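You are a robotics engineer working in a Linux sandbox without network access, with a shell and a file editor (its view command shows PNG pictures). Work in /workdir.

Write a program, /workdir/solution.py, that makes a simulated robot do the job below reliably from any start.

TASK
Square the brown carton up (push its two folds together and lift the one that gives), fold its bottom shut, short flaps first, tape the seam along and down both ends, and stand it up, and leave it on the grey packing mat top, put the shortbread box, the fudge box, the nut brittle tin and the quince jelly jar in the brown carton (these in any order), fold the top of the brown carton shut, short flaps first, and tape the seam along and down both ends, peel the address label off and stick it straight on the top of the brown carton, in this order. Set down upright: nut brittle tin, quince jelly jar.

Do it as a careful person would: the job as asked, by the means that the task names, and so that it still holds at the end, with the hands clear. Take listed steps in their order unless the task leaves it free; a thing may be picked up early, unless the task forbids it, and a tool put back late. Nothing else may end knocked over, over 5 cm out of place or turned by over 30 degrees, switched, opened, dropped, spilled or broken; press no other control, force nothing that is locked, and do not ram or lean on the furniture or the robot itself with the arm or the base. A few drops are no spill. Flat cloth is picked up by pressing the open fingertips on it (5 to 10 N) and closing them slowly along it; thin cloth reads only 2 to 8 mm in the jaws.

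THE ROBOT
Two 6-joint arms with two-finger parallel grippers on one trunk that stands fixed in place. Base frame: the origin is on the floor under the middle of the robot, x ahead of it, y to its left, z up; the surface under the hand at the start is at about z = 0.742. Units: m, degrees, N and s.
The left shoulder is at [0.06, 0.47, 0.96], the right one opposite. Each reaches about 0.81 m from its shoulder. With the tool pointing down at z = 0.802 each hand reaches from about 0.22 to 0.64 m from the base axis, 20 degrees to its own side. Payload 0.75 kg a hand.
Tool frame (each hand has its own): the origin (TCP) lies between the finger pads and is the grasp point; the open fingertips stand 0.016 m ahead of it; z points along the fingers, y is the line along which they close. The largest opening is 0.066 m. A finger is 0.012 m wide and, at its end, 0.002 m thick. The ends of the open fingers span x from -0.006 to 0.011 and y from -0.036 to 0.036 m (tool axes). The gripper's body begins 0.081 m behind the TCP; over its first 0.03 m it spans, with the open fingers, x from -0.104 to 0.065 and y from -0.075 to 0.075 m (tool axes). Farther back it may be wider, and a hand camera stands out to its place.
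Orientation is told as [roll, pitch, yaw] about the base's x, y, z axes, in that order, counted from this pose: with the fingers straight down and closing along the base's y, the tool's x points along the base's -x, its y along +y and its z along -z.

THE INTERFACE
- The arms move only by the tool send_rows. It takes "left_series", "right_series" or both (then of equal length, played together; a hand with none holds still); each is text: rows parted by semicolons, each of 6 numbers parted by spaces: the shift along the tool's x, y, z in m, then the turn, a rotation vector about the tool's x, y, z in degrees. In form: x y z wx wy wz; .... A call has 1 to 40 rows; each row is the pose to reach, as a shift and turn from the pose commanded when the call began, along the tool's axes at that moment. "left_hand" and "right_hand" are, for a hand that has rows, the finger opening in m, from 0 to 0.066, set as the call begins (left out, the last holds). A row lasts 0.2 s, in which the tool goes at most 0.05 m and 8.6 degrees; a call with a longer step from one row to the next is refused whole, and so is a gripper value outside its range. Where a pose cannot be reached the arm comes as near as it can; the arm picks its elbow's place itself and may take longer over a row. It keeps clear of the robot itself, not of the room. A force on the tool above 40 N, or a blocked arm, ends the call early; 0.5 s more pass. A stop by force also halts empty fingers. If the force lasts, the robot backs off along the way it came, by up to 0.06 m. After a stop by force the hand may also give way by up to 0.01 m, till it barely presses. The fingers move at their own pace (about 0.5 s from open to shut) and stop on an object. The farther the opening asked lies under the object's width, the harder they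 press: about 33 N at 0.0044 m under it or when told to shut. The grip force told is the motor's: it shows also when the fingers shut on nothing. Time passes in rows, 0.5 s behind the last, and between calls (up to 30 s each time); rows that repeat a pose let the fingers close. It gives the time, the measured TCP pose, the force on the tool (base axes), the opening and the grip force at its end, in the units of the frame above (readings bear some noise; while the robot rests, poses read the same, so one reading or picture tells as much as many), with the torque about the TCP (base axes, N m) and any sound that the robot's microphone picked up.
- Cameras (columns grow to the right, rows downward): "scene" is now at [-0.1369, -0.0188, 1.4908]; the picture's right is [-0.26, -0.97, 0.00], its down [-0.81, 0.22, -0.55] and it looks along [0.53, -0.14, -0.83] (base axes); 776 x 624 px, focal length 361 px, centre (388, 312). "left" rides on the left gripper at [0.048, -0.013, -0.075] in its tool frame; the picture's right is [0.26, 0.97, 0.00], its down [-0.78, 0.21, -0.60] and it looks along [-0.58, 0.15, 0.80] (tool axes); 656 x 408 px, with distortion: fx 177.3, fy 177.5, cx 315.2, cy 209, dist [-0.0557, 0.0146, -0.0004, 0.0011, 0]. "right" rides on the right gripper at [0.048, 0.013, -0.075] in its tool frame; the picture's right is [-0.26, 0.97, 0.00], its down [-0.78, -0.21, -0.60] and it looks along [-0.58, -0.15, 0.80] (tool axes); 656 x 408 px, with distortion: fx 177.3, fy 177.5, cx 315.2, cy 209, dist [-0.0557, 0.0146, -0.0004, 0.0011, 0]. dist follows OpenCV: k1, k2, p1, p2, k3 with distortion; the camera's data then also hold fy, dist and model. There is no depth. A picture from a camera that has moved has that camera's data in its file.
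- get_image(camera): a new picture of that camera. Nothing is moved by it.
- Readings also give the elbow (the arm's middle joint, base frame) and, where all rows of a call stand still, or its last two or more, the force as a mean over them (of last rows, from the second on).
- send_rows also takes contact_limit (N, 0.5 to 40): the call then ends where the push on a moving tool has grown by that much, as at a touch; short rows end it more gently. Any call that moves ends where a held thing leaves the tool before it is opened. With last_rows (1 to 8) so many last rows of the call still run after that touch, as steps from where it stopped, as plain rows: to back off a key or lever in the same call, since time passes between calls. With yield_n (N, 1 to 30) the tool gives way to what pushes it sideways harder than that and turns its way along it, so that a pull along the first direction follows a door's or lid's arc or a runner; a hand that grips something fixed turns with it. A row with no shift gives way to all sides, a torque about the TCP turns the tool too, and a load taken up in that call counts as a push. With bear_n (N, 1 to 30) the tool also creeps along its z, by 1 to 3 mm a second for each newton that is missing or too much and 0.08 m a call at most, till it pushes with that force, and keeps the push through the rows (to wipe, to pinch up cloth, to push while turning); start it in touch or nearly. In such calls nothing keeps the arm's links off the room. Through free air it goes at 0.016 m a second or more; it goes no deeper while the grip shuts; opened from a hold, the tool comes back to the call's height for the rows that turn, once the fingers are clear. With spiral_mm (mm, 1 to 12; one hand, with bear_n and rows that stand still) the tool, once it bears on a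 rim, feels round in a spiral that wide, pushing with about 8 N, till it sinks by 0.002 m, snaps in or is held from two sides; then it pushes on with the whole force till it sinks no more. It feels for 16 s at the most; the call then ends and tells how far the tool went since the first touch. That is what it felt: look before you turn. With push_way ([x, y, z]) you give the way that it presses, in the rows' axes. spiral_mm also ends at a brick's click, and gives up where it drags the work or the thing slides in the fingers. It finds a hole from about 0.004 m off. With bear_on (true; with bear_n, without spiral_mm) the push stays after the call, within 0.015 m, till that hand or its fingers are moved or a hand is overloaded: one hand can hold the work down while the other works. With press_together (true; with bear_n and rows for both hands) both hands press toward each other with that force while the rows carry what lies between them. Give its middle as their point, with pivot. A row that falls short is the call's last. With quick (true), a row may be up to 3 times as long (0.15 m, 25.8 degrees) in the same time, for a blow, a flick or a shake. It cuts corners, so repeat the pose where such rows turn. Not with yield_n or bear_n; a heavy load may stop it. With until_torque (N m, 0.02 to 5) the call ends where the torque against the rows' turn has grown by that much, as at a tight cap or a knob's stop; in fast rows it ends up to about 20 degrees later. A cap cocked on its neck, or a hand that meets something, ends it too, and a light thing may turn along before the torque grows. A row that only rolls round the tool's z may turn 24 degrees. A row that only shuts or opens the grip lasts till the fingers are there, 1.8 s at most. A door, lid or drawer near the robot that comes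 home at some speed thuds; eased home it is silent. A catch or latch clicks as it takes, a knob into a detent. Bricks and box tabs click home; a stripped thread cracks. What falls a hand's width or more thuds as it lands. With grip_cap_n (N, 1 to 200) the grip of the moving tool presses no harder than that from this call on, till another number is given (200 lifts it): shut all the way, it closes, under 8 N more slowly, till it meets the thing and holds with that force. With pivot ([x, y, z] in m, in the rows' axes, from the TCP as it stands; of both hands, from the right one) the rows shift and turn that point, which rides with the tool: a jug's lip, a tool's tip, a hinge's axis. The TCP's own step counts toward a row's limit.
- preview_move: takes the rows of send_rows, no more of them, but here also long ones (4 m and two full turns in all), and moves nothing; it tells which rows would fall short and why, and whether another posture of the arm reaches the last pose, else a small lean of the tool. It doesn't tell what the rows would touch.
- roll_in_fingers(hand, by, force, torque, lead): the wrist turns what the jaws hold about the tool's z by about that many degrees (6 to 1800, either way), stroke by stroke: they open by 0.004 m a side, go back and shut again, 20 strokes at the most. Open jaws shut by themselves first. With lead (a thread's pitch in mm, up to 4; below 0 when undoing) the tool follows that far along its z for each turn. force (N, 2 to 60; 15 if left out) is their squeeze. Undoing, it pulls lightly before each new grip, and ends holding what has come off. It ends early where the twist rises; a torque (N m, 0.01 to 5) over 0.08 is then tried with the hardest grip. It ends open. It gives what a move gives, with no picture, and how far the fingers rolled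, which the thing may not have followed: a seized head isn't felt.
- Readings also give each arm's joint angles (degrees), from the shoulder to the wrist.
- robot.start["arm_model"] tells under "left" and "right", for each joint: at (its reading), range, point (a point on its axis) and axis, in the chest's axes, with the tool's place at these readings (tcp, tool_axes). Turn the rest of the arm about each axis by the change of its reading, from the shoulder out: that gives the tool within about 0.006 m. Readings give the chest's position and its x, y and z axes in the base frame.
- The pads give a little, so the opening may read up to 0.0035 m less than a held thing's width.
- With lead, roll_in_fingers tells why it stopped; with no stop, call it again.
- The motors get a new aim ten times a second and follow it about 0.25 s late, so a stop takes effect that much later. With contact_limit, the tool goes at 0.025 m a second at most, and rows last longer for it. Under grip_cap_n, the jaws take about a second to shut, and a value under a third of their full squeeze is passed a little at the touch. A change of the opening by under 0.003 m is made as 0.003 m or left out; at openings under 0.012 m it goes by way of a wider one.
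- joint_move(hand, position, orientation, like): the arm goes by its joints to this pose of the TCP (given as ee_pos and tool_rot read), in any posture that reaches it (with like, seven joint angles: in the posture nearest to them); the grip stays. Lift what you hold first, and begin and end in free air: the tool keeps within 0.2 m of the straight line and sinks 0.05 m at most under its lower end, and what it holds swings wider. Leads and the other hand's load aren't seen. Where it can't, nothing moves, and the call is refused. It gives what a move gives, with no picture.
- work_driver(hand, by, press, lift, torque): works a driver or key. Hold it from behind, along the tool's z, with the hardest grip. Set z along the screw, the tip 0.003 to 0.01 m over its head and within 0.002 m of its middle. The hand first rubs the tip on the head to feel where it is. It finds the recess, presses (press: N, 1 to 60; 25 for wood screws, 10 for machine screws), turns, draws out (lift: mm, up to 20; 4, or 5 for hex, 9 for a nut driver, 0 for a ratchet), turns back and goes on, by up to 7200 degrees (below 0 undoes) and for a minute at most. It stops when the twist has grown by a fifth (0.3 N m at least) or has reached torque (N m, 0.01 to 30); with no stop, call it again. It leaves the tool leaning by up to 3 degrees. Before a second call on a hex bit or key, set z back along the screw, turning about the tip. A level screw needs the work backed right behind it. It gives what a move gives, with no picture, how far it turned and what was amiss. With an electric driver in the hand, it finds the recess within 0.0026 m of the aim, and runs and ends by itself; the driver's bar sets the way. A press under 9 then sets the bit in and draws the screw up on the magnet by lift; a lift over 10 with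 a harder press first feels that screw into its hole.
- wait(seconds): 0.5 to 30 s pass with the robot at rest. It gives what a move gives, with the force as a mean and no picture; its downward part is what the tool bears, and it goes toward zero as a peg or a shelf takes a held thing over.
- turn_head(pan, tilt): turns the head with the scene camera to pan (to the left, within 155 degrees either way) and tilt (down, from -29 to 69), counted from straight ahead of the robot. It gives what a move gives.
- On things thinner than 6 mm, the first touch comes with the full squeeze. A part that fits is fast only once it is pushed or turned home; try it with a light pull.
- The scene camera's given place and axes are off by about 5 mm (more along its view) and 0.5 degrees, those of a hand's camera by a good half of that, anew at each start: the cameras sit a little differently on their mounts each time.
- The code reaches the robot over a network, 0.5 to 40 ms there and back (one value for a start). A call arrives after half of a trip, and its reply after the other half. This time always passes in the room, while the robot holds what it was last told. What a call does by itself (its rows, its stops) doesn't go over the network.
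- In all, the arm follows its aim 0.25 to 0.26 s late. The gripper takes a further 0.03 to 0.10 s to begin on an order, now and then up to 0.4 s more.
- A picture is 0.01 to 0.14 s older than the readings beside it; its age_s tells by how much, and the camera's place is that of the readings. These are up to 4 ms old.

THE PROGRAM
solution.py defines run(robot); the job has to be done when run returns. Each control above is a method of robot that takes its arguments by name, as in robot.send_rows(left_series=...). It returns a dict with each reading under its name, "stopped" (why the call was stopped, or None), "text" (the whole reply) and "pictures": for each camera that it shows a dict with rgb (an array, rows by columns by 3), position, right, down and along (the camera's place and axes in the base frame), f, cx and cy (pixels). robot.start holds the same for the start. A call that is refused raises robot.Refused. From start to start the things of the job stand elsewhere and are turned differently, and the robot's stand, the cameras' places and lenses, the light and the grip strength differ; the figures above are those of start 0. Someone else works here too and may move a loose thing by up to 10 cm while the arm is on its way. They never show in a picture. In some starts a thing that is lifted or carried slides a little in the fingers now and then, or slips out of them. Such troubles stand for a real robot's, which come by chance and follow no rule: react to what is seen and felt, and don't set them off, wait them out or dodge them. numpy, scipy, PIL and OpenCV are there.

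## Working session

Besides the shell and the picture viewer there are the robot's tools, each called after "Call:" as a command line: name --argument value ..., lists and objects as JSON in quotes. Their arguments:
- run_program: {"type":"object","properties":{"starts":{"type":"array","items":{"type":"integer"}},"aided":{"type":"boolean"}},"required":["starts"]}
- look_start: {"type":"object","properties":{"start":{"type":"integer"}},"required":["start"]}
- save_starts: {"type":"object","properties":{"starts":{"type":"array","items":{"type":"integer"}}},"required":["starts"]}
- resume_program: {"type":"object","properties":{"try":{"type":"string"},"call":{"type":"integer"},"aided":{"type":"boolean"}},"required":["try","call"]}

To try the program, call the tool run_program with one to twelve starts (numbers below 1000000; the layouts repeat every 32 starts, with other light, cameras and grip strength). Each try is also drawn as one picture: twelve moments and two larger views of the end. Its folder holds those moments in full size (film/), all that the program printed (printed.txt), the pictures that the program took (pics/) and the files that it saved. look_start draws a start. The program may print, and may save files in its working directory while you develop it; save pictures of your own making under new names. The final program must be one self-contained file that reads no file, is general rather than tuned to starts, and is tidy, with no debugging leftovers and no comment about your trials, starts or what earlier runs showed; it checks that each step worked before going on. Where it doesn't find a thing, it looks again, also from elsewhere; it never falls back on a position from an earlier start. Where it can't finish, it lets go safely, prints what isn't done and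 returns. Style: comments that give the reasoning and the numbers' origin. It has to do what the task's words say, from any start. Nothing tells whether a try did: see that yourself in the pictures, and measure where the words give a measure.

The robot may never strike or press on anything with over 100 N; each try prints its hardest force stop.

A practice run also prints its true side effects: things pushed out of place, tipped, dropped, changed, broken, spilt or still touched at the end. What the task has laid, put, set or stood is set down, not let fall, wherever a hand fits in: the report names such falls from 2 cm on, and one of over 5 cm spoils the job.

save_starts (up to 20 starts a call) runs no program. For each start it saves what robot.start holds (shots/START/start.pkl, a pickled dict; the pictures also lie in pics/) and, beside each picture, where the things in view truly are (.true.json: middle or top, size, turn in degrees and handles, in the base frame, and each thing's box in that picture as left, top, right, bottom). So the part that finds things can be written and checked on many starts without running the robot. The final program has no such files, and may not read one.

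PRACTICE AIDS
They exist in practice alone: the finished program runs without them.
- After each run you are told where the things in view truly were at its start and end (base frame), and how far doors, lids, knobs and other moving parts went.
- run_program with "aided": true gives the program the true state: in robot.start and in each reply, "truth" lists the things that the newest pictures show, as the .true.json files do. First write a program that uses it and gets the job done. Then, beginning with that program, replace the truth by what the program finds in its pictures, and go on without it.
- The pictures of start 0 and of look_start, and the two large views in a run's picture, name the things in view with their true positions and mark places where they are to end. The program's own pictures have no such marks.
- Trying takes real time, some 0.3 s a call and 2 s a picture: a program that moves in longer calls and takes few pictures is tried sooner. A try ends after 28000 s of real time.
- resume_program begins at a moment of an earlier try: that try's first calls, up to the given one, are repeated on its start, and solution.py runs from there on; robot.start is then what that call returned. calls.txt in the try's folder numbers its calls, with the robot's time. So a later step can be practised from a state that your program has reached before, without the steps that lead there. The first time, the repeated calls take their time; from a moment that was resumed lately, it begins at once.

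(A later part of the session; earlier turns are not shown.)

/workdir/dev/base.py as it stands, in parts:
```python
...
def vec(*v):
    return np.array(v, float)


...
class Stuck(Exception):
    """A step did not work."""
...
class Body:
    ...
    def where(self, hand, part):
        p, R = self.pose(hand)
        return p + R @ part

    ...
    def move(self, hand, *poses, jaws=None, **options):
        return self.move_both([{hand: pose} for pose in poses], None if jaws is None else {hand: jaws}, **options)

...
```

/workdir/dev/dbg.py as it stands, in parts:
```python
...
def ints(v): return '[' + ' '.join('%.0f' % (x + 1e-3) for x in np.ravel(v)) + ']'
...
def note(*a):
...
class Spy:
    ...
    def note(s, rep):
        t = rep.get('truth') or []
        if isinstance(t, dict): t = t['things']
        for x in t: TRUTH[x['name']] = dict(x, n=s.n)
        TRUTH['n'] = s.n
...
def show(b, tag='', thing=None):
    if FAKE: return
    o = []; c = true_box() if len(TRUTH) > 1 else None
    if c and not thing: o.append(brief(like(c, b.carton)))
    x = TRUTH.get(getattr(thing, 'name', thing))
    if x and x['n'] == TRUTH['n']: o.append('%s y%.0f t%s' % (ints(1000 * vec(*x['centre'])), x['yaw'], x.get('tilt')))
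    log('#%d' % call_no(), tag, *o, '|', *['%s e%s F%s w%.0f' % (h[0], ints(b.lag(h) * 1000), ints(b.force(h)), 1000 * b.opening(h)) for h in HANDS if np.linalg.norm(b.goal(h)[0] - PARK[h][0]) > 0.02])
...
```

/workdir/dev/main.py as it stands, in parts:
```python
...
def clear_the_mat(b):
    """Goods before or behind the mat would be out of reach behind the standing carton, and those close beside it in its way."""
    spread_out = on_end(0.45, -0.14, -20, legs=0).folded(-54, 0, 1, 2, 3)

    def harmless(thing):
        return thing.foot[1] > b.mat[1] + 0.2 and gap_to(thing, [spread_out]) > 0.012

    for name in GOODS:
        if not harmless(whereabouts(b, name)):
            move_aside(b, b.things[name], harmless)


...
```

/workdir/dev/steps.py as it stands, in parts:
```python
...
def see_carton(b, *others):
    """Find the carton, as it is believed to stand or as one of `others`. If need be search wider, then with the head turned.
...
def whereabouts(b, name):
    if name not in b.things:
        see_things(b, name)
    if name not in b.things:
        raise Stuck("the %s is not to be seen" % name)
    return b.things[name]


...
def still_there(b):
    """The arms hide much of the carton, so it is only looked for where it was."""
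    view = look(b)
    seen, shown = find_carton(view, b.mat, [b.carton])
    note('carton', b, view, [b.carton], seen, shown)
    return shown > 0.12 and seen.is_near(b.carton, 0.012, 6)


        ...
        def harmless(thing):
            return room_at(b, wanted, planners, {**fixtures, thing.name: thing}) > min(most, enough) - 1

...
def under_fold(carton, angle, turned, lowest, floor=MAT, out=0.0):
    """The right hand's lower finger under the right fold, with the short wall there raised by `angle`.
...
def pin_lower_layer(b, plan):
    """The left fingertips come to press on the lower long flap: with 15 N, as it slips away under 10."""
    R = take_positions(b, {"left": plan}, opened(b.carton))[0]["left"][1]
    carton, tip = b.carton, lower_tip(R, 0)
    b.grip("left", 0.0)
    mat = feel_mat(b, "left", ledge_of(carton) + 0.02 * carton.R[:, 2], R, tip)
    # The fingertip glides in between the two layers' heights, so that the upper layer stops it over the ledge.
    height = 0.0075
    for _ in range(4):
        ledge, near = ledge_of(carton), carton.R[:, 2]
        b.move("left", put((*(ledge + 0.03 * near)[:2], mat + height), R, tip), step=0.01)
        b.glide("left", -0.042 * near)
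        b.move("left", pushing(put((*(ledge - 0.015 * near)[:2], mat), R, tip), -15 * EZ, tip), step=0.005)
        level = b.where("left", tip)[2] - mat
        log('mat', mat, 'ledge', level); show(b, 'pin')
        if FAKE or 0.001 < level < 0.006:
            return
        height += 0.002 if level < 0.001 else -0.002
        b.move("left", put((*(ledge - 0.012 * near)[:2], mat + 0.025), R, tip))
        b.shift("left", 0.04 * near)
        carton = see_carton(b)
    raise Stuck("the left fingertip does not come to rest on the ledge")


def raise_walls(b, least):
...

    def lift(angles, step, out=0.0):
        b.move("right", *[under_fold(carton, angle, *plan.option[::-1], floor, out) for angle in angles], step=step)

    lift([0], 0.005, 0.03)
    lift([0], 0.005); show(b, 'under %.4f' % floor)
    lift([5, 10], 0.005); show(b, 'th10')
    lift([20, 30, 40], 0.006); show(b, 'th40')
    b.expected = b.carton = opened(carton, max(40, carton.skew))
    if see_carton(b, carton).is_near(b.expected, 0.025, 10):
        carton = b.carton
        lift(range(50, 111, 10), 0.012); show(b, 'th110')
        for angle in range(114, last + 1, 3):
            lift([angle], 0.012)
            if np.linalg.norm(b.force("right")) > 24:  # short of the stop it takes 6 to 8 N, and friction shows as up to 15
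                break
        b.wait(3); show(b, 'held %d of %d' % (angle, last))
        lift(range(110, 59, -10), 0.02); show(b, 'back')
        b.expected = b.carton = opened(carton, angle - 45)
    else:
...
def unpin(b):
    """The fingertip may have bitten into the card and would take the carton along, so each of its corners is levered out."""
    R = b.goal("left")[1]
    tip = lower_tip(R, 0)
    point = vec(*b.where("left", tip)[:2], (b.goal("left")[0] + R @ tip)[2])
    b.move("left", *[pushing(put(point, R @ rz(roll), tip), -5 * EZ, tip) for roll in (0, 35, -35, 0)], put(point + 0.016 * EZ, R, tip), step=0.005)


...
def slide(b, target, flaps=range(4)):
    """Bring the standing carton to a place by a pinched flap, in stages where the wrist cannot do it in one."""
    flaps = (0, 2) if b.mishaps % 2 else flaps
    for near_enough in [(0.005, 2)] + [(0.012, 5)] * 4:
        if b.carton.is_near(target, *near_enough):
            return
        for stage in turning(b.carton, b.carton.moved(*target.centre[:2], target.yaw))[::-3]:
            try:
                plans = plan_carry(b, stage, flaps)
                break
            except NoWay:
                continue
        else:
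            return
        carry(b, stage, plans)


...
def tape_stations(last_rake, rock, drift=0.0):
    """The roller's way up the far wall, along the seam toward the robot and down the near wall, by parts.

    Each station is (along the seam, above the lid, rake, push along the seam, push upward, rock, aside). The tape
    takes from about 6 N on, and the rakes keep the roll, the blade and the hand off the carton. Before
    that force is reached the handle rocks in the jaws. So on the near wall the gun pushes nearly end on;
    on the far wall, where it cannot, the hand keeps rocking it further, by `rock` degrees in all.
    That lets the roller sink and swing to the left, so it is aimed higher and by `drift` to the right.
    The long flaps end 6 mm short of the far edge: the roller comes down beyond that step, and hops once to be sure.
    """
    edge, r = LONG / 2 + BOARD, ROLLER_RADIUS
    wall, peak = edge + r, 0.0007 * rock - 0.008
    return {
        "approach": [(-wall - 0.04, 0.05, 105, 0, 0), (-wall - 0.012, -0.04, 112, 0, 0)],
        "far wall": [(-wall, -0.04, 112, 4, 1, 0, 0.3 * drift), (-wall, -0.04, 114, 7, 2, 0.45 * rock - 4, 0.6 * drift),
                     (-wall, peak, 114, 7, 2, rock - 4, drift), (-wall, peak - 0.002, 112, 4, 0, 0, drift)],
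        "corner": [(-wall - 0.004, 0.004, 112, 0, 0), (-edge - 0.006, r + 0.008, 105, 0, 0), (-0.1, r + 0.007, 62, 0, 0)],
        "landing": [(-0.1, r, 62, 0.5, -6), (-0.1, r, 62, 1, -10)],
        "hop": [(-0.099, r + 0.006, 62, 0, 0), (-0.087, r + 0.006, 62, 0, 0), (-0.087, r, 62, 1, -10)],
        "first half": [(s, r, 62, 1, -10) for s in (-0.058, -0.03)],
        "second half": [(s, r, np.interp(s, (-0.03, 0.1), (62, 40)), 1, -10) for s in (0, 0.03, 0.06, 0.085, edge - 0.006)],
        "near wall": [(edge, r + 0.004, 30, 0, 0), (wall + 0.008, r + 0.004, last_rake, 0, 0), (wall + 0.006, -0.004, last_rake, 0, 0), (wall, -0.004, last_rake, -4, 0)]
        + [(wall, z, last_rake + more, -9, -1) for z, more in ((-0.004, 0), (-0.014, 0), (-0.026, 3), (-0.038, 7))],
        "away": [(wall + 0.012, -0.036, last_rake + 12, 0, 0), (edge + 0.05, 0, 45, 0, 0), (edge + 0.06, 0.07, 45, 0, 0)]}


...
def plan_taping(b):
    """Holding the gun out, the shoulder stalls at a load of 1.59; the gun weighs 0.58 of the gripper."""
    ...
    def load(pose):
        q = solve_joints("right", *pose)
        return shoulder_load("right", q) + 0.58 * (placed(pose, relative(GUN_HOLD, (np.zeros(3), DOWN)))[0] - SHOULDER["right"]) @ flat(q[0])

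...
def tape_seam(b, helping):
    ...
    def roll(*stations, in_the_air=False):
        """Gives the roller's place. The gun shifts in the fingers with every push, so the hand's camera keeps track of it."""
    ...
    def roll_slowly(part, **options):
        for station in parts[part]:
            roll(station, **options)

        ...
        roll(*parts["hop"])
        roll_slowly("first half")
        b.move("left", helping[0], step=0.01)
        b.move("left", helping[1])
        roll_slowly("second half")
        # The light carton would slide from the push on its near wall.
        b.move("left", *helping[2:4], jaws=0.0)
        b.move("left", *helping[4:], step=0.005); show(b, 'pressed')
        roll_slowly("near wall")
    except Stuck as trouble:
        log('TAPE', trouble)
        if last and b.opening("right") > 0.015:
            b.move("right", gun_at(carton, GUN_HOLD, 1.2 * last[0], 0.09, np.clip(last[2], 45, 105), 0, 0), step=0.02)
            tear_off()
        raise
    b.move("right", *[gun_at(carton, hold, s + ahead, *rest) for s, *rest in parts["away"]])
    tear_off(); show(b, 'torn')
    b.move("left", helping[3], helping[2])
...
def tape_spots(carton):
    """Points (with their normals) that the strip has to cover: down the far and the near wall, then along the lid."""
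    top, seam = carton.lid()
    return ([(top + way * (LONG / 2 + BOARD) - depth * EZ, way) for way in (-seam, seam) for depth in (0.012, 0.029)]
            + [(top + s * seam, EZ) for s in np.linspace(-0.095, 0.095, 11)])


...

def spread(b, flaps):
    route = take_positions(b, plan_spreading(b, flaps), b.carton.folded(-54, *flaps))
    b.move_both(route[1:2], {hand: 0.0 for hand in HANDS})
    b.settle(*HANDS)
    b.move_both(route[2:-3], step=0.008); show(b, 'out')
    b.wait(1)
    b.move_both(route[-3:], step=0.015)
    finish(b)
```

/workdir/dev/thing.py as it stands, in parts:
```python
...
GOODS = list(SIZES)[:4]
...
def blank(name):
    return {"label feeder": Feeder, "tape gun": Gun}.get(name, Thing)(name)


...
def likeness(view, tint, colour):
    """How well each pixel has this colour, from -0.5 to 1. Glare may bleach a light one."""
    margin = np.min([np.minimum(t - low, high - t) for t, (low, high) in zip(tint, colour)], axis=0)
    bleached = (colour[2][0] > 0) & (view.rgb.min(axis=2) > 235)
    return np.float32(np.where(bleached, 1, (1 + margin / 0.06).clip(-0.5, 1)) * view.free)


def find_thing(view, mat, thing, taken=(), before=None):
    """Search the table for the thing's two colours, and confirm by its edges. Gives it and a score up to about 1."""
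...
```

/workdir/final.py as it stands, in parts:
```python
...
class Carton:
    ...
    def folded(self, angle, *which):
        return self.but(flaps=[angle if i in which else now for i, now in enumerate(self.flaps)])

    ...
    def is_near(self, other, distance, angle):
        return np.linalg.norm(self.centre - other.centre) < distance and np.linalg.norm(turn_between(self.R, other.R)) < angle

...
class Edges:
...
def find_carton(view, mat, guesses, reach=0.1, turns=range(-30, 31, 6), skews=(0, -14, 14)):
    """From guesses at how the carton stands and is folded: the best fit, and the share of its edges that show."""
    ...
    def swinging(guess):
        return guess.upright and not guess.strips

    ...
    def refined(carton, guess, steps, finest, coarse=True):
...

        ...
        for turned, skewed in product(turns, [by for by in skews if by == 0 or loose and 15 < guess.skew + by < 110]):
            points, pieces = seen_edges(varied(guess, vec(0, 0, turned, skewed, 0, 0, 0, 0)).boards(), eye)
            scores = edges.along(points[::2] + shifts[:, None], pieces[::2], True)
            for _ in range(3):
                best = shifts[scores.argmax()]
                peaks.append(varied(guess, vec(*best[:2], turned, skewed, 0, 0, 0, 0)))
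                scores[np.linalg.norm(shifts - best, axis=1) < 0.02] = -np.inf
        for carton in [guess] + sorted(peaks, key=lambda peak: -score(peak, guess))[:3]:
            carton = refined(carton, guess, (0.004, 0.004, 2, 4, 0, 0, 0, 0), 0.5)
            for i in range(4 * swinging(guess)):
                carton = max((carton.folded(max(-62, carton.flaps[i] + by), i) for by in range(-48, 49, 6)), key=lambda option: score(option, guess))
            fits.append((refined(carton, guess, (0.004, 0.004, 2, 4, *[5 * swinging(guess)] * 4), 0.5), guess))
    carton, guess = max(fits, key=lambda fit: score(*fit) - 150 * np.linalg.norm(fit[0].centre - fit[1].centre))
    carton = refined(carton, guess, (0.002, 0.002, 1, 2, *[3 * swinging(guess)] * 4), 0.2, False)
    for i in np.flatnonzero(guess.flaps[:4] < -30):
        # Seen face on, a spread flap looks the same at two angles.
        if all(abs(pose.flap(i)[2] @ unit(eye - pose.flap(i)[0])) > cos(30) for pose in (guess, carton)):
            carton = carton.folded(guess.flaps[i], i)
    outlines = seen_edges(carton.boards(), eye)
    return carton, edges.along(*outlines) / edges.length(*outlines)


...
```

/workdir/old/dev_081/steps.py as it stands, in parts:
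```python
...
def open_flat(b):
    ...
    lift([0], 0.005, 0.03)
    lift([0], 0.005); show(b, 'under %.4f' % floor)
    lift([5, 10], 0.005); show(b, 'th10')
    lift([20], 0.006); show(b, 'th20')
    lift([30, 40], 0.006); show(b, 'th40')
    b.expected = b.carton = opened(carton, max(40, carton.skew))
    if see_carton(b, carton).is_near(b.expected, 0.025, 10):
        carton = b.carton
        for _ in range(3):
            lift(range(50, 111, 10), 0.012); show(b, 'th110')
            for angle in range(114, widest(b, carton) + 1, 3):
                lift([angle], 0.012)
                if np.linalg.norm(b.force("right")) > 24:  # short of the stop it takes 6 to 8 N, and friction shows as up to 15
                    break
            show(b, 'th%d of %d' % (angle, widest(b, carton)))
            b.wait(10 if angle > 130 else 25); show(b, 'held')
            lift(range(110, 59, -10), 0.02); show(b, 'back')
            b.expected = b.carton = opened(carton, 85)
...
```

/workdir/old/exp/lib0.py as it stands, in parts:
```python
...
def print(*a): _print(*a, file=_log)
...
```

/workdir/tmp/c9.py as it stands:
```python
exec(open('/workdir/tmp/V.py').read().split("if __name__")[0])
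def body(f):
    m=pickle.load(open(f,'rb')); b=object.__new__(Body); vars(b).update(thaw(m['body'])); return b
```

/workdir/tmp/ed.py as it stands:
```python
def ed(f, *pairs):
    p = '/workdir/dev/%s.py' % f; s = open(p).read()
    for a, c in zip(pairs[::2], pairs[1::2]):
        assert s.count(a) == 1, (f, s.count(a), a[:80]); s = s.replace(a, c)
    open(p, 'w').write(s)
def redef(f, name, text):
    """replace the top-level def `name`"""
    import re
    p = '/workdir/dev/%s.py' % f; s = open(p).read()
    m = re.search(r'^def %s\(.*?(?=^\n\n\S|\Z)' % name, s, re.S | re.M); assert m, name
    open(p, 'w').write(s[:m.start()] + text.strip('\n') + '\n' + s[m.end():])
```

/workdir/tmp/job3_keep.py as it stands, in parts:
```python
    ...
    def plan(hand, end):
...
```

View /workdir/tmp/m.png

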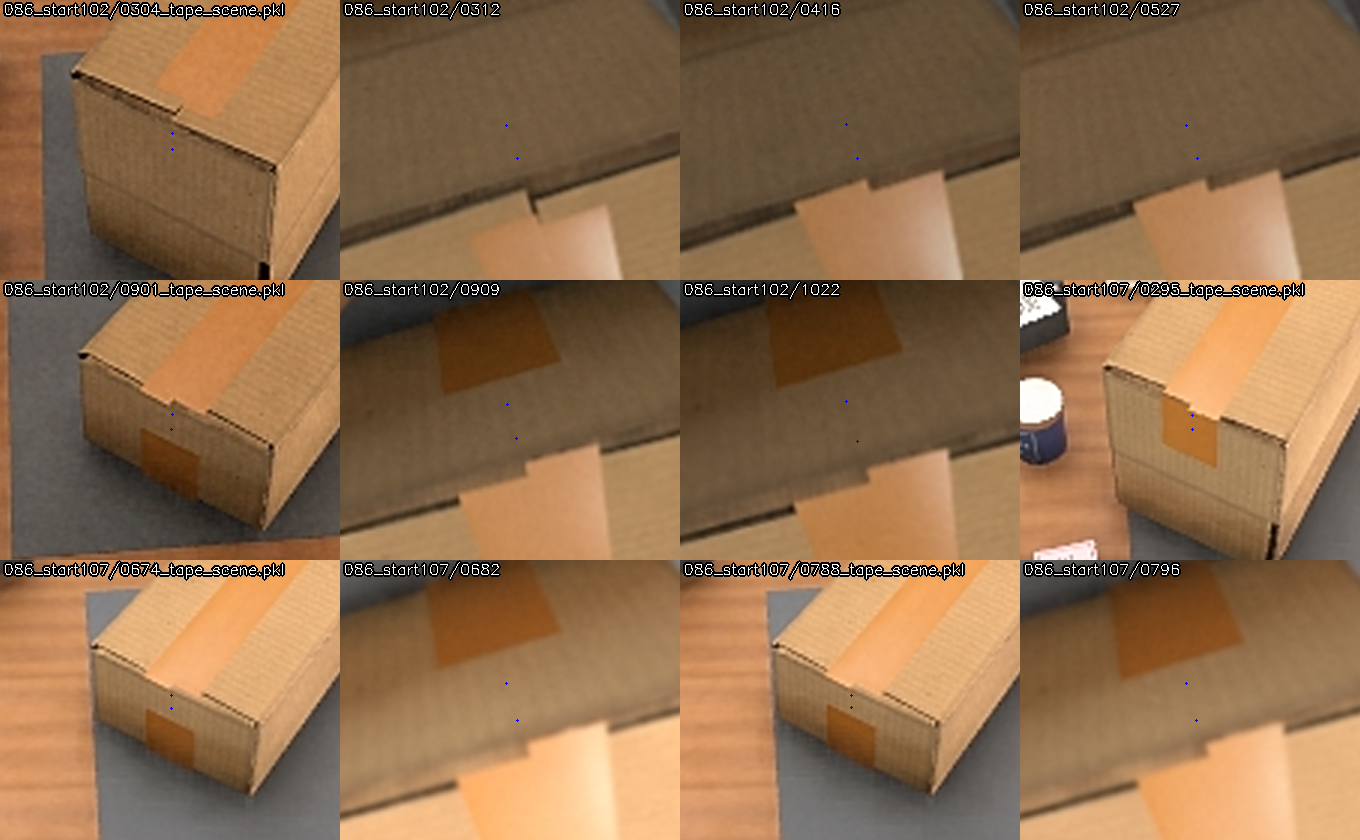

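```bash
cd /workdir && for s in 102 107 116 96; do echo == $s; awk '/pressed/{for(i=3;i>=1;i--) print l[(NR-i)%9]; c=10} c>0{print; c--} {l[NR%9]=$0}' runs/086_start$s/log.txt | sed -E 's/([^0-9])0\./\1./g; s/\[ +/[/g; s/ +\]/]/g; s/ +/ /g' | cut -c1-150 | head -$([ $s = 102 ] && echo 52 || echo 26); done
```

```text
== 102
#269 st [60 13 47 1 -10] [47 -2 14 39 1] [45 1 13 38 0] m.39 F[-1 -2 4] rip, rip
#271 st [85 13 43 1 -10] [75 -2 14 36 1] [72 0 13 35 0] m.37 F[-2 -4 1] rip
#273 st [108 13 40 1 -10] [98 -2 14 34 1] [94 0 13 32 0] m.38 F[-1 -5 2] rip
#275 pressed c[463 -107 868] yaw-34 zt0 sk87 f[91 100 91 100 -0 0 1 0] | l e[2 4 1] F[2 -1 20] w0 r e[4 -3 -2] F[-1 -4 2] w24
#277 st [114 17 30 0 0] [114 5 14 32 1] [113 7 13 30 -0] m.35 F[-2 -5 -2] 
#279 st [135 17 12 0 0] [139 1 8 15 1] [138 4 8 14 1] m.35 F[-1 -5 -2] 
#281 st [133 -4 12 0 0] [138 -0 -11 15 1] [136 1 -11 14 1] m.36 F[1 1 -1] 
#283 st [127 -4 12 -4 0] [129 1 -25 19 1] [128 2 -27 19 2] m.36 F[-1 8 -8] 
#285 st [127 -4 12 -9 -1] [128 2 -58 29 3] [128 -2 -61 29 4] m.37 F[-2 6 -9] 
#287 st [127 -14 12 -9 -1] [130 -13 -74 32 4] [128 -16 -76 31 5] m.38 F[-1 -2 -0] 
#289 st [127 -26 15 -9 -1] [129 -6 -78 33 4] [127 -9 -81 32 5] m.38 F[-2 -3 -1] 
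#291 st [127 -38 19 -9 -1] [128 -5 -87 36 4] [127 -8 -90 35 5] m.38 F[0 7 -10] 
#293 torn c[463 -108 868] yaw-34 zt0 sk87 f[91 100 91 100 -0 0 1 0] | l e[2 4 1] F[1 -0 20] w0 r e[-5 2 5] F[1 6 -5] w26
#373 st [60 13 47 1 -10] [50 -3 14 40 1] [47 -1 13 39 -0] m.42 F[0 -2 5] rip
#375 st [85 13 43 1 -10] [75 -1 13 36 1] [71 2 13 34 -0] m.41 F[-1 -6 2] rip
#377 st [108 13 40 1 -10] [100 -2 13 34 1] [96 0 14 32 0] m.41 F[-1 -5 3] rip
#379 pressed c[463 -108 868] yaw-34 zt0 sk87 f[91 100 91 100 1 0 1 0] | l e[3 5 1] F[5 -4 20] w0 r e[3 0 -3] F[0 -4 2] w24
#381 st [114 17 30 0 0] [119 5 14 32 -0] [120 4 11 31 0] m.37 F[-2 -6 -3] rip
#383 st [135 17 12 0 0] [142 -2 6 15 3] [141 1 4 15 2] m.38 F[-1 -5 -2] 
#385 st [133 -4 12 0 0] [140 4 -8 15 1] [138 7 -8 14 -0] m.38 F[0 1 -1] 
#387 st [127 -4 12 -4 0] [129 -1 -22 17 2] [129 1 -24 17 1] m.35 F[-1 8 -8] 
#389 st [127 -4 12 -9 -1] [129 7 -57 28 2] [129 2 -61 28 3] m.36 F[-2 8 -9] 
#391 st [127 -14 12 -9 -1] [129 -10 -73 30 5] [128 -16 -77 30 6] m.35 F[1 6 -9] 
#393 st [127 -26 15 -9 -1] [129 -10 -75 32 4] [129 -15 -79 31 5] m.35 F[-2 -4 -2] 
#395 st [127 -38 19 -9 -1] [128 -3 -84 35 3] [128 -10 -88 35 5] m.35 F[-2 -4 -2] 
#397 torn c[463 -108 868] yaw-34 zt0 sk87 f[91 100 91 100 1 0 1 0] | l e[3 6 1] F[1 -1 20] w0 r e[-1 3 -0] F[0 6 -5] w26
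#484 st [60 13 47 1 -10] [50 -2 14 40 1] [49 0 14 39 -0] m.38 F[1 -0 5] rip, rip
#486 st [85 13 43 1 -10] [77 -3 15 36 1] [74 -1 14 35 0] m.37 F[-1 -5 1] rip
#488 st [108 13 40 1 -10] [100 -0 14 34 1] [98 1 14 33 -0] m.37 F[-1 -4 3] rip, rip
#490 pressed c[463 -107 868] yaw-34 zt0 sk87 f[91 100 91 100 1 0 1 0] | l e[3 3 1] F[-2 2 21] w0 r e[4 -0 -1] F[0 -4 1] w24
#492 st [114 17 30 0 0] [116 5 15 32 0] [115 7 13 31 -0] m.38 F[-3 -5 -1] 
#494 st [135 17 12 0 0] [139 1 9 15 1] [138 1 10 14 1] m.37 F[0 -6 -0] 
#496 st [133 -4 12 0 0] [138 -1 -9 14 2] [137 1 -10 14 1] m.37 F[1 1 -0] 
#498 st [127 -4 12 -4 0] [130 -3 -18 17 2] [129 -2 -19 16 1] m.36 F[-0 8 -10] 
#500 st [127 -4 12 -9 -1] [129 -5 -58 28 3] [129 -3 -60 28 3] m.39 F[-3 3 -9] 
#502 st [127 -14 12 -9 -1] [130 -5 -65 29 6] [127 -2 -66 28 5] m.38 F[-3 -4 -2] 
#504 st [127 -26 15 -9 -1] [130 -1 -73 32 4] [128 0 -74 31 4] m.38 F[-3 -2 -1] 
#506 st [127 -38 19 -9 -1] [130 -3 -84 35 4] [127 -4 -85 34 5] m.40 F[-1 7 -6] 
#508 torn c[463 -107 868] yaw-34 zt0 sk87 f[91 100 91 100 1 0 1 0] | l e[3 4 1] F[-1 1 21] w0 r e[-2 1 -0] F[0 5 -3] w25
#866 st [60 13 47 1 -10] [47 -1 14 40 1] [43 1 13 39 -0] m.38 F[-1 -4 4] rip, rip
#868 st [85 13 43 1 -10] [71 -1 13 36 1] [67 2 13 34 0] m.38 F[-1 -5 2] rip
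#870 st [108 13 40 1 -10] [95 -0 13 33 1] [91 2 13 32 -0] m.37 F[-1 -4 3] rip, rip
#872 pressed c[448 -139 794] yaw140 zt0 sk93 f[90 90 90 90 90 90 90 90] | l e[2 0 0] F[0 -0 15] w0 r e[6 -4 -4] F[-1 -3 2] w24
#874 st [114 17 30 0 0] [112 6 14 31 0] [111 7 13 30 0] m.36 F[-1 -5 -1] 
#876 st [135 17 20 0 0] [137 2 8 23 1] [136 3 7 22 1] m.36 F[0 -4 0] 
#878 st [133 -4 20 0 0] [135 0 -12 23 1] [134 1 -12 22 1] m.35 F[0 1 -2] 
#880 st [127 -4 20 -4 0] [127 -0 -27 27 1] [126 3 -30 27 1] m.37 F[-1 7 -10] 
#882 st [127 -4 20 -9 -1] [127 -3 -53 36 2] [126 -6 -58 36 3] m.35 F[-2 1 -10] 
#884 st [127 -14 20 -9 -1] [129 -10 -65 37 3] [126 -9 -66 36 3] m.35 F[-3 -3 -1] 
#886 st [127 -26 23 -9 -1] [127 2 -68 38 2] [127 -2 -71 38 3] m.36 F[-3 -4 -0] 
#888 st [127 -38 27 -9 -1] [127 -5 -79 42 3] [126 -8 -82 41 4] m.35 F[1 7 -11] 
#890 torn c[448 -139 794] yaw140 zt0 sk93 f[90 90 90 90 90 90 90 90] | l e[2 0 0] F[-0 -0 15] w0 r e[2 -1 1] F[-0 7 -6] w25
== 107
#260 st [60 13 47 1 -10] [50 -1 14 41 1] [46 1 13 41 -0] m.36 F[2 1 5] rip
#262 st [85 13 43 1 -10] [74 -4 14 36 1] [69 -1 15 35 -0] m.34 F[-0 -5 3] rip
#264 st [108 13 40 1 -10] [101 -3 13 34 1] [97 -2 13 34 -0] m.34 F[-2 -5 2] rip, rip
#266 pressed c[449 -111 868] yaw-32 zt0 sk87 f[91 100 91 99 -0 0 1 0] | l e[1 2 6] F[1 -1 22] w0 r e[3 -3 -2] F[0 -3 2] w24
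#268 st [114 17 30 0 0] [119 3 12 32 0] [114 4 13 31 -0] m.35 F[-2 -5 -2] 
#270 st [135 17 12 0 0] [138 6 10 14 2] [134 6 12 14 1] m.34 F[-1 -7 -2] 
#272 st [133 -4 12 0 0] [135 2 -7 14 1] [132 3 -5 14 1] m.34 F[1 0 -1] 
#274 st [127 -4 12 -4 0] [130 -2 -14 16 2] [127 -1 -12 15 1] m.34 F[-2 8 -7] rip
#276 st [127 -4 12 -9 -1] [129 -7 -47 26 3] [127 -6 -48 26 3] m.35 F[-3 6 -8] rip
#278 st [127 -14 12 -9 -1] [130 -8 -55 26 5] [126 -7 -54 25 5] m.34 F[-4 -4 -1] 
#280 st [127 -26 15 -9 -1] [130 -6 -66 29 5] [126 -4 -66 29 4] m.37 F[-3 4 -1] 
#282 st [127 -38 19 -9 -1] [129 -5 -76 33 5] [127 -3 -76 32 4] m.37 F[-3 4 -2] 
#284 torn c[449 -111 868] yaw-32 zt0 sk87 f[91 100 91 99 -0 0 1 0] | l e[1 3 6] F[0 0 21] w0 r e[-0 -0 1] F[1 5 -4] w24
#639 st [60 13 47 1 -10] [53 -1 13 43 1] [49 1 13 42 -0] m.34 F[-1 -4 4] rip
#641 st [85 13 43 1 -10] [76 -2 12 37 1] [71 0 13 36 0] m.33 F[-1 -4 5] rip, rip
#643 st [108 13 40 1 -10] [101 -0 12 35 1] [96 1 13 35 -0] m.33 F[0 -5 4] rip
#645 pressed c[446 -136 794] yaw141 zt0 sk93 f[90 90 90 90 90 90 90 90] | l e[3 -2 3] F[4 -3 14] w0 r e[7 -1 0] F[-0 -4 2] w23
#647 st [114 17 30 0 0] [115 7 13 32 -1] [112 8 12 32 -1] m.33 F[-2 -5 -2] 
#649 st [135 17 20 0 0] [138 0 13 22 2] [135 3 12 22 1] m.34 F[-1 -5 -2] 
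#651 st [133 -4 20 0 0] [136 0 -6 22 1] [132 3 -4 21 0] m.34 F[-1 -3 -1] 
#653 st [127 -4 20 -4 0] [129 -2 -13 24 1] [126 1 -12 24 1] m.33 F[-2 8 -9] 
#655 st [127 -4 20 -9 -1] [129 3 -46 35 2] [125 5 -45 34 2] m.36 F[-2 6 -9] 
#657 st [127 -14 20 -9 -1] [128 -4 -57 35 3] [126 -6 -59 36 4] m.33 F[-3 -4 -1] 
#659 st [127 -26 23 -9 -1] [128 -10 -66 37 4] [125 -11 -67 37 5] m.33 F[-2 3 -2] 
#661 st [127 -38 27 -9 -1] [128 -3 -72 41 3] [125 -7 -73 41 4] m.34 F[-3 0 -1] 
#663 torn c[446 -136 794] yaw141 zt0 sk93 f[90 90 90 90 90 90 90 90] | l e[2 -1 3] F[1 -1 15] w0 r e[1 1 -0] F[-0 6 -6] w25
== 116
#270 st [60 13 47 1 -10] [50 -0 14 41 1] [47 3 14 40 1] m.39 F[2 0 6] rip
#272 st [85 13 43 1 -10] [78 -1 14 37 1] [76 2 14 37 0] m.39 F[0 -4 3] rip
#274 st [108 13 40 1 -10] [102 -1 14 35 1] [99 2 14 34 0] m.39 F[-0 -4 4] rip, rip
#276 pressed c[450 -111 868] yaw-35 zt0 sk87 f[91 101 91 101 0 0 1 0] | l e[4 5 3] F[-1 1 21] w0 r e[4 -1 1] F[-0 -3 2] w23
#278 st [114 17 30 0 0] [121 2 14 33 0] [118 5 14 32 0] m.39 F[-2 -5 -2] 
#280 st [135 17 12 0 0] [139 1 12 15 2] [136 5 13 14 1] m.38 F[-1 -5 -3] 
#282 st [133 -4 12 0 0] [136 2 -8 14 1] [134 5 -8 14 1] m.38 F[-1 1 -2] 
#284 st [127 -4 12 -4 0] [129 -2 -13 16 2] [128 1 -14 16 2] m.38 F[-3 7 -9] rip
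#286 st [127 -4 12 -9 -1] [128 -2 -33 22 3] [127 -1 -35 22 3] m.37 F[-4 7 -9] rip
#288 st [127 -14 12 -9 -1] [128 -7 -48 24 5] [127 -4 -49 24 4] m.37 F[-4 0 -1] rip
#290 st [127 -26 15 -9 -1] [129 -3 -56 27 4] [127 -0 -57 27 4] m.38 F[-6 -1 -1] 
#292 st [127 -38 19 -9 -1] [129 -4 -68 31 5] [127 -3 -69 31 5] m.39 F[-3 4 -1] 
#294 torn c[450 -112 868] yaw-35 zt0 sk87 f[91 101 91 101 0 0 1 0] | l e[3 6 3] F[1 -1 20] w0 r e[-0 1 3] F[1 5 -4] w24
#643 st [60 13 47 1 -10] [55 1 13 42 1] [50 4 14 41 0] m.39 F[-1 -3 4] rip, rip
#645 st [85 13 43 1 -10] [78 -0 13 38 0] [76 2 12 37 -0] m.39 F[0 -4 3] rip
#647 st [108 13 40 1 -10] [101 -1 13 35 1] [97 3 13 34 0] m.38 F[-0 -5 4] rip
#649 pressed c[436 -136 794] yaw142 zt0 sk93 f[90 90 90 90 90 90 90 90] | l e[2 4 2] F[-4 3 21] w0 r e[6 -1 -0] F[0 -4 3] w23
#651 st [114 17 30 0 0] [118 5 12 33 -0] [116 8 11 32 -1] m.39 F[-2 -5 -2] 
#653 st [135 17 20 0 0] [138 0 12 22 1] [135 4 13 22 1] m.38 F[-0 -5 -2] 
#655 st [133 -4 20 0 0] [137 2 -6 22 1] [135 5 -6 22 0] m.37 F[-1 -3 -0] 
#657 st [127 -4 20 -4 0] [127 -4 -13 24 2] [125 -0 -14 23 1] m.37 F[-1 7 -9] 
#659 st [127 -4 20 -9 -1] [127 -1 -39 32 2] [125 2 -39 32 2] m.36 F[-4 2 -9] rip
#661 st [127 -14 20 -9 -1] [127 -8 -50 34 4] [125 -4 -51 34 4] m.36 F[-4 -2 -2] 
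#663 st [127 -26 23 -9 -1] [127 -2 -57 35 3] [125 0 -58 35 3] m.36 F[-4 -3 0] 
#665 st [127 -38 27 -9 -1] [127 -4 -68 40 4] [124 -3 -68 39 4] m.37 F[-3 3 -2] 
#667 torn c[436 -136 794] yaw142 zt0 sk93 f[90 90 90 90 90 90 90 90] | l e[3 3 2] F[3 -3 21] w0 r e[0 0 2] F[0 6 -6] w24
== 96
#264 st [60 13 47 1 -10] [57 -0 13 44 1] [55 1 14 44 1] m.37 F[2 0 5] rip
#266 st [85 13 43 1 -10] [82 -0 14 39 1] [79 1 13 38 0] m.37 F[-0 -4 4] rip, rip
#268 st [108 13 40 1 -10] [106 0 13 37 0] [104 1 13 36 0] m.36 F[1 -3 6] rip
#270 pressed c[450 -107 868] yaw-33 zt0 sk87 f[91 99 91 100 -0 0 1 1] | l e[2 3 3] F[2 -2 22] w0 r e[5 -1 5] F[-0 -1 4] w22
#272 st [114 17 30 0 0] [117 3 16 32 0] [114 3 17 31 -0] m.37 F[-2 -5 -3] 
#274 st [135 17 12 0 0] [136 0 17 13 2] [135 2 18 13 1] m.34 F[0 -5 -1] 
#276 st [133 -4 12 0 0] [134 -1 -4 13 1] [133 -0 -2 13 1] m.33 F[1 2 -1] 
#278 st [127 -4 12 -4 0] [130 -0 -5 14 1] [129 -1 -4 14 1] m.34 F[-3 8 -9] 
#280 st [127 -4 12 -9 -1] [126 -6 -14 16 3] [125 -6 -14 16 2] m.34 F[-4 10 -7] rip
#282 st [127 -14 12 -9 -1] [126 -2 -23 17 2] [125 -3 -24 17 2] m.32 F[-8 -0 -1] rip
#284 st [127 -26 15 -9 -1] [125 2 -32 20 2] [124 2 -31 19 2] m.33 F[-6 3 -2] 
#286 st [127 -38 19 -9 -1] [126 -1 -49 25 3] [124 -2 -47 24 3] m.33 F[-5 4 -0] rip
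#288 torn c[451 -111 868] yaw-31 zt0 sk87 f[90 99 91 100 -0 0 1 1] | l e[1 4 3] F[2 -1 21] w0 r e[-0 -0 3] F[1 5 -5] w22
#611 st [60 13 47 1 -10] [60 1 13 45 1] [58 2 13 44 1] m.39 F[-0 -3 6] rip, rip
#613 st [85 13 43 1 -10] [82 1 13 39 1] [80 2 12 39 0] m.39 F[-0 -5 6] rip
#615 st [108 13 40 1 -10] [104 0 13 36 1] [101 1 13 36 0] m.39 F[-1 -3 7] rip
#617 pressed c[449 -130 794] yaw143 zt0 sk93 f[90 90 90 90 90 90 90 90] | l e[1 3 1] F[0 0 20] w0 r e[5 -1 3] F[-1 -4 4] w22
#619 st [114 17 30 0 0] [117 4 14 32 0] [113 8 16 31 -1] m.38 F[-0 -5 -2] 
#621 st [135 17 20 0 0] [138 0 14 22 1] [136 1 16 21 1] m.37 F[-0 -5 -1] 
#623 st [133 -4 20 0 0] [135 2 -2 21 1] [133 3 -1 20 0] m.37 F[-1 -4 -0] 
#625 st [127 -4 20 -4 0] [127 -4 -8 22 1] [126 -3 -8 22 1] m.37 F[-2 7 -8] 
#627 st [127 -4 20 -9 -1] [127 -5 -29 29 3] [124 -6 -27 28 3] m.36 F[-6 3 -9] rip
#629 st [127 -14 20 -9 -1] [128 -5 -39 30 3] [125 -4 -37 29 3] m.36 F[-5 -1 0] 
#631 st [127 -26 23 -9 -1] [128 -2 -48 33 3] [125 -1 -47 32 3] m.38 F[-6 -2 -1] rip
#633 st [127 -38 27 -9 -1] [127 -1 -57 36 3] [125 -0 -57 36 3] m.38 F[-3 4 -1] snap, rip
#635 torn c[450 -130 794] yaw143 zt0 sk93 f[90 90 90 90 90 90 90 90] | l e[2 4 1] F[-1 2 20] w0 r e[-0 1 2] F[0 6 -7] w23
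```

```bash
cd /workdir; grep -h " under " runs/086_*/log.txt | sed 's/.*under/under/; s/c\[.*| l/l/' | head -14; sed -n '/^def spread(/,/^def /p' dev/steps.py; cat > tmp/p.py <<'E'
from ed import *
ed('steps',
'''        "near wall": [(edge, r + 0.004, 30, 0, 0), (wall + 0.008, r + 0.004, last_rake, 0, 0), (wall + 0.006, -0.004, last_rake, 0, 0), (wall, -0.004, last_rake, -4, 0)]
        + [(wall, z, last_rake + more, -9, -1) for z, more in ((-0.004, 0), (-0.014, 0), (-0.026, 3), (-0.038, 7))],
        "away": [(wall + 0.012, -0.036, last_rake + 12, 0, 0),''',
'''        "near edge": [(edge, r + 0.004, 30, 0, 0), (wall + 0.008, r + 0.004, last_rake, 0, 0), (wall + 0.006, -0.004, last_rake, 0, 0)],
        "near wall": [(wall, -0.004, last_rake, -push, 0, 0.08 * rock * push) for push in (3.5, 5, 6.5, 8, 9)]
        + [(wall, z, last_rake + more, -9, 0, 0.8 * rock) for z, more in ((-0.014, 0), (-0.027, 2), (-0.04, 6))],
        "away": [(wall + 0.012, -0.04, last_rake + 12, 0, 0),''',
'''    that force is reached the handle rocks in the jaws. So on the near wall the gun pushes nearly end on;
    on the far wall, where it cannot, the hand keeps rocking it further, by `rock` degrees in all.
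    That lets the roller sink and swing to the left, so it is aimed higher and by `drift` to the right.
''',
'''    that force is reached the handle rocks in the jaws, so on the walls the hand keeps rocking it further, by up to `rock` degrees.
    On the far wall that lets the roller sink and swing to the left, so it is aimed higher and by `drift` to the right.
''',
'''        roll_slowly("near wall")
''',
'''        roll_slowly("near edge")
        # The roller sinks by 3.1 mm for each degree that the handle gives, and the push would be lost with it.
        given = 0.0
        for *station, most in parts["near wall"]:
            given = max(0.0, given + (station[1] - 0.006 - roll((*station, min(given, most)))[2]) / 0.0031)
            given = min(given, most + 3)
''',
'''for depth in (0.012, 0.029)]''', '''for depth in (0.017, 0.029)]''',
'''    seen, shown = find_carton(view, b.mat, [b.carton])
    note('carton', b, view, [b.carton], seen, shown)''',
'''    seen, shown = find_carton(view, b.mat, [b.carton], skews=[0])
    note('carton', b, view, [b.carton], seen, shown)''',
'''    flaps = (0, 2) if b.mishaps % 2 else flaps
''',
'''    flaps = (flaps, (0, 2), [2], [0])[b.mishaps % 4]  # a flap that was missed may stand otherwise than it looks
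''',
'''    def lift(angles, step, out=0.0):
        b.move("right", *[under_fold(carton, angle, *plan.option[::-1], floor, out) for angle in angles], step=step)

    lift([0], 0.005, 0.03)
    lift([0], 0.005); show(b, 'under %.4f' % floor)
''',
'''    def lift(angles, step, out=0.0, **options):
        return b.move("right", *[under_fold(carton, angle, *plan.option[::-1], floor, out) for angle in angles], step=step, **options)

    for _ in range(4):
        lift([0], 0.005, 0.03)
        if lift([0], 0.005, contact_limit=25):
            break
        floor += 0.001  # the fingertip has caught on the mat's edge
    show(b, 'under %.4f' % floor)
''',
'''        b.expected = b.carton
    unpin(b); show(b, 'unpinned')
''',
'''        b.expected = b.carton
    finally:
        unpin(b); show(b, 'unpinned')
''',
'''        height += 0.002 if level < 0.001 else -0.002
''',
'''        height += 0.002 if level < 0.001 else -0.002
        unpin(b)
''')
ed('find',
'''            carton = refined(carton, guess, (0.004, 0.004, 2, 4, 0, 0, 0, 0), 0.5)''',
'''            carton = refined(carton, guess, (0.004, 0.004, 2, 4 * any(skews), 0, 0, 0, 0), 0.5)''',
'''(0.004, 0.004, 2, 4, *[5 * swinging(guess)] * 4)''', '''(0.004, 0.004, 2, 4 * any(skews), *[5 * swinging(guess)] * 4)''',
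'''(0.002, 0.002, 1, 2, *[3''', '''(0.002, 0.002, 1, 2 * any(skews), *[3''')
ed('thing',
'''np.where(bleached, 1, (1 + margin / 0.06).clip(-0.5, 1))''', '''(1 + margin / 0.06).clip(-0.5 + 1.1 * bleached, 1)''',
'''    for _ in range(3):
        turned, place''', '''    for _ in range(6):
        turned, place''')
ed('main',
'''    for name in GOODS:
        if not harmless(whereabouts(b, name)):''',
'''    for name in GOODS if b.mishaps < 4 else ():  # what will not be moved now may not be in the way after all
        if not harmless(whereabouts(b, name)):''',
'''            spread(b, flaps)
''',
'''            spread(b, flaps)
    if b.carton.flaps[:4].max() > -30:
        # A flap fits well edge on wherever it stands, so look again from the angle at which it should rest.
        b.carton = b.carton.folded(-54, 0, 1, 2, 3)
        b.expected = see_carton(b)
    if b.carton.flaps[:4].max() > -30 and b.mishaps < 2:
        raise Stuck("a flap still stands up")
''')
E
cd tmp && python3 p.py; cat > j3.py <<'E'
exec(open('/workdir/tmp/c9.py').read())
import time
view,d=load('/workdir/runs/086_start112/views/0071_thing_qui.pkl')
t=time.time(); r=find_thing(view,d['mat'],blank('quince jelly jar')); print(r[0].foot,r[1],time.time()-t)
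for f in sorted(glob.glob('/workdir/runs/086_start1[02]6/views/01[1-5]?_carton.pkl')):
    view,d=load(f); g,c,s,t=d['data']
    if len(g)==1 and not c.is_near(g[0],.012,6):
        r=find_carton(view,d['mat'],g,skews=[0]); print(f[-40:],r[0].is_near(g[0],.012,6),round(r[1],2),ints(1000*(r[0].centre-g[0].centre)))
E
python3 j3.py; ls /workdir/runs/086_start102/*.pkl /workdir/runs/086_start102/ | head -30 | tr '\n' ' '
```

```text
under 0.7398 l e[-2 -3 2] F[-2 2 15] w0 r e[4 -2 2] F[-3 -2 -5] w60
under 0.7371 l e[-2 -5 3] F[-2 2 12] w0 r e[2 -8 1] F[-14 -7 16] w60
under 0.7415 l e[-1 -2 2] F[-1 4 15] w0 r e[3 -4 1] F[-4 -4 -6] w60
under 0.7404 l e[0 -2 2] F[-3 4 15] w0 r e[4 -8 0] F[-5 -7 -2] w61
under 0.7403 l e[-3 1 3] F[-1 2 9] w0 r e[4 -5 2] F[2 -3 -5] w60
under 0.7426 l e[-2 -0 3] F[-3 5 17] w0 r e[5 -6 3] F[-3 -3 -0] w60
under 0.7413 l e[0 -2 3] F[-2 5 15] w0 r e[5 -9 0] F[-5 -9 -4] w61
under 0.7426 l e[-0 -1 3] F[-1 2 14] w0 r e[6 -9 1] F[-1 -3 -5] w60
under 0.7413 l e[-1 -3 4] F[-3 5 16] w0 r e[5 -3 -0] F[-4 -4 4] w60
under 0.7400 l e[-1 -2 3] F[-2 4 15] w0 r e[6 -10 3] F[-5 -7 -1] w60
def spread(b, flaps):
    route = take_positions(b, plan_spreading(b, flaps), b.carton.folded(-54, *flaps))
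    b.move_both(route[1:2], {hand: 0.0 for hand in HANDS})
    b.settle(*HANDS)
    b.move_both(route[2:-3], step=0.008); show(b, 'out')
    b.wait(1)
    b.move_both(route[-3:], step=0.015)
    finish(b)
[0.5217 0.166  0.74  ] 1.0733229305528016 0.17723560333251953
/runs/086_start106/views/0117_carton.pkl True 0.24 [0 1 0]
/runs/086_start106/views/0127_carton.pkl True 0.23 [-1 1 0]
/runs/086_start106/views/0137_carton.pkl True 0.23 [-1 1 0]
/runs/086_start126/views/0137_carton.pkl True 0.23 [-1 0 0]
/runs/086_start126/views/0147_carton.pkl True 0.24 [2 -0 0]
/runs/086_start126/views/0157_carton.pkl True 0.23 [0 0 0]
/workdir/runs/086_start102/mark_1.pkl /workdir/runs/086_start102/mark_10.pkl /workdir/runs/086_start102/mark_10_785.pkl /workdir/runs/086_start102/mark_10_796.pkl /workdir/runs/086_start102/mark_11.pkl /workdir/runs/086_start102/mark_11_1069.pkl /workdir/runs/086_start102/mark_12.pkl /workdir/runs/086_start102/mark_2.pkl /workdir/runs/086_start102/mark_2_118.pkl /workdir/runs/086_start102/mark_2_69.pkl /workdir/runs/086_start102/mark_3.pkl /workdir/runs/086_start102/mark_3_131.pkl /workdir/runs/086_start102/mark_4.pkl /workdir/runs/086_start102/mark_4_144.pkl /workdir/runs/086_start102/mark_5.pkl /workdir/runs/086_start102/mark_5_168.pkl /workdir/runs/086_start102/mark_5_184.pkl /workdir/runs/086_start102/mark_5_201.pkl /workdir/runs/086_start102/mark_5_220.pkl /workdir/runs/086_start102/mark_6.pkl /workdir/runs/086_start102/mark_6_539.pkl /workdir/runs/086_start102/mark_6_553.pkl /workdir/runs/086_start102/mark_6_565.pkl /workdir/runs/086_start102/mark_7.pkl /workdir/runs/086_start102/mark_7_580.pkl /workdir/runs/086_start102/mark_7_594.pkl /workdir/runs/086_start102/mark_8.pkl /workdir/runs/086_start102/mark_8_607.pkl /workdir/runs/086_start102/mark_8_640.pkl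 /workdir/runs/086_start102/mark_8_678.pkl 
```

```bash
cd /workdir/tmp && cat > j4.py <<'E'
exec(open('/workdir/tmp/c9.py').read())
new=tape_stations
def plain(*a):
    d=new(*a); d['near wall']=[s[:5] for s in d['near wall']]; return d
for run in sorted(glob.glob('/workdir/runs/086_start*')):
    out=[]
    for f in sorted(glob.glob(run+'/views/*tape_scene.pkl')):
        v,d=load(f); c=d['data'][0]
        b=body(run+'/mark_5.pkl'); b.carton=c
        o=[]
        for tape_stations in (plain,new):
            try: p=plan_taping(b)['right']; o.append('%d/%.0f'%(p.option[0],p.room))
            except NoWay as e: o.append('none')
        out.append(('top ' if c.centre[2]<.82 else 'bot ')+' -> '.join(o))
    print(run[-8:],out)
E
python3 j4.py; tail -12 v/log.txt | cut -c1-150
```

```text
start100 ['bot 12/5 -> 12/5', 'top 20/11 -> 16/8']
start101 ['bot 12/-0 -> 12/-0', 'top 20/11 -> 16/8']
start102 ['bot 12/4 -> 12/4', 'bot 12/5 -> 12/5', 'bot 12/4 -> 12/4', 'top 20/11 -> 16/8', 'top 20/11 -> 16/8']
start105 ['bot 12/8 -> 12/8', 'top 20/11 -> 16/8']
start106 ['bot 12/12 -> 12/12', 'top 20/11 -> 16/8']
start107 ['bot 12/4 -> 12/4', 'top 20/11 -> 16/8', 'top 20/11 -> 16/8']
start112 []
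start116 ['bot 12/7 -> 12/7', 'top 20/11 -> 16/8']
start126 ['bot 12/12 -> 12/12']
start127 ['bot 12/6 -> 12/6', 'top 16/6 -> 12/6']
_start96 ['bot 12/5 -> 12/5', 'top 20/11 -> 16/8']
_start99 []
r tape_the_seam room 8 [20] [6 30 94 -45 -64 54] 
r tape_the_seam room 4 [16] [6 30 94 -45 -64 54] 
r tape_the_seam room 20 [12] [5 29 81 -55 -58 69] 
r tape_the_seam room 20 [12] [5 29 81 -55 -58 69] 
r tape_the_seam room 20 [12] [9 31 77 -54 -55 69] 
r tape_the_seam room 20 [12] [9 31 77 -54 -55 69] 
r tape_the_seam room 3 [16] [4 35 86 -47 -62 57] <- wrist obst0 at 38/44
r tape_the_seam room 1 [12] [4 35 86 -47 -62 57] <- wrist obst0 at 40/45
r tape_the_seam room 20 [12] [8 32 75 -56 -56 71] 
r tape_the_seam room 20 [12] [8 32 75 -56 -56 71] 
r tape_the_seam room 8 [20] [6 32 91 -46 -64 55] 
r tape_the_seam room 4 [16] [6 32 91 -46 -64 55] 
```

```bash
cd /workdir/tmp && cat > j5.py <<'E'
exec(open('/workdir/tmp/c9.py').read())
n=0;bad=0;old=0
for run in sorted(glob.glob('/workdir/runs/08[126]_start*')):
  for key in ('qui','sho','fud','nut','lab'):
    for f in sorted(glob.glob(run+'/views/*thing_%s.pkl'%key))[:1]+sorted(glob.glob(run+'/views/*thing_%s.pkl'%key))[2:3]:
        v,d=load(f); t,s=d['data']; x=d['truth'].get(t.name)
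        r=find_thing(v,d['mat'],blank(t.name)); n+=1
        ref=vec(*x['centre'])+d['off'] if x else t.foot
        e=np.linalg.norm((r[0].foot-ref)[:2]); eo=np.linalg.norm((t.foot-ref)[:2])
        if e>0.006 or eo>0.006 or r[1]<0.58: print(f[14:],'new %.3f %.2f old %.3f %.2f'%(e,r[1],eo,s))
print(n)
E
time python3 j5.py
```

```text
081_start11/views/0414_thing_sho.pkl new 0.001 0.58 old 0.001 0.78
081_start16/views/0789_thing_lab.pkl new 0.387 0.19 old 0.000 0.45
081_start19/views/0056_thing_sho.pkl new 0.008 0.52 old 0.008 0.52
081_start19/views/0436_thing_sho.pkl new 0.008 0.51 old 0.001 1.04
081_start2/views/0138_thing_qui.pkl new 0.113 0.39 old 0.118 0.32
081_start2/views/0138_thing_sho.pkl new 0.138 0.09 old 0.002 0.25
081_start2/views/0138_thing_fud.pkl new 0.279 0.21 old 0.028 0.20
081_start2/views/0138_thing_nut.pkl new 0.252 0.08 old 0.021 0.38
082_start65/views/0153_thing_nut.pkl new 0.192 0.27 old 0.009 0.32
082_start83/views/0059_thing_sho.pkl new 0.011 0.55 old 0.011 0.55
082_start87/views/0053_thing_qui.pkl new 0.003 0.92 old 0.427 0.56
086_start100/views/0417_thing_sho.pkl new 0.001 0.53 old 0.002 0.74
086_start101/views/0452_thing_sho.pkl new 0.003 0.50 old 0.003 0.70
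086_start107/views/0421_thing_sho.pkl new 0.000 0.58 old 0.000 0.78
086_start112/views/0071_thing_qui.pkl new 0.001 1.07 old 0.533 0.60
086_start112/views/0092_thing_qui.pkl new 0.001 1.07 old 0.533 0.61
086_start96/views/0432_thing_sho.pkl new 0.003 0.52 old 0.003 0.72
339
real	1m54.291s
user	1m49.275s
sys	0m3.748s
```

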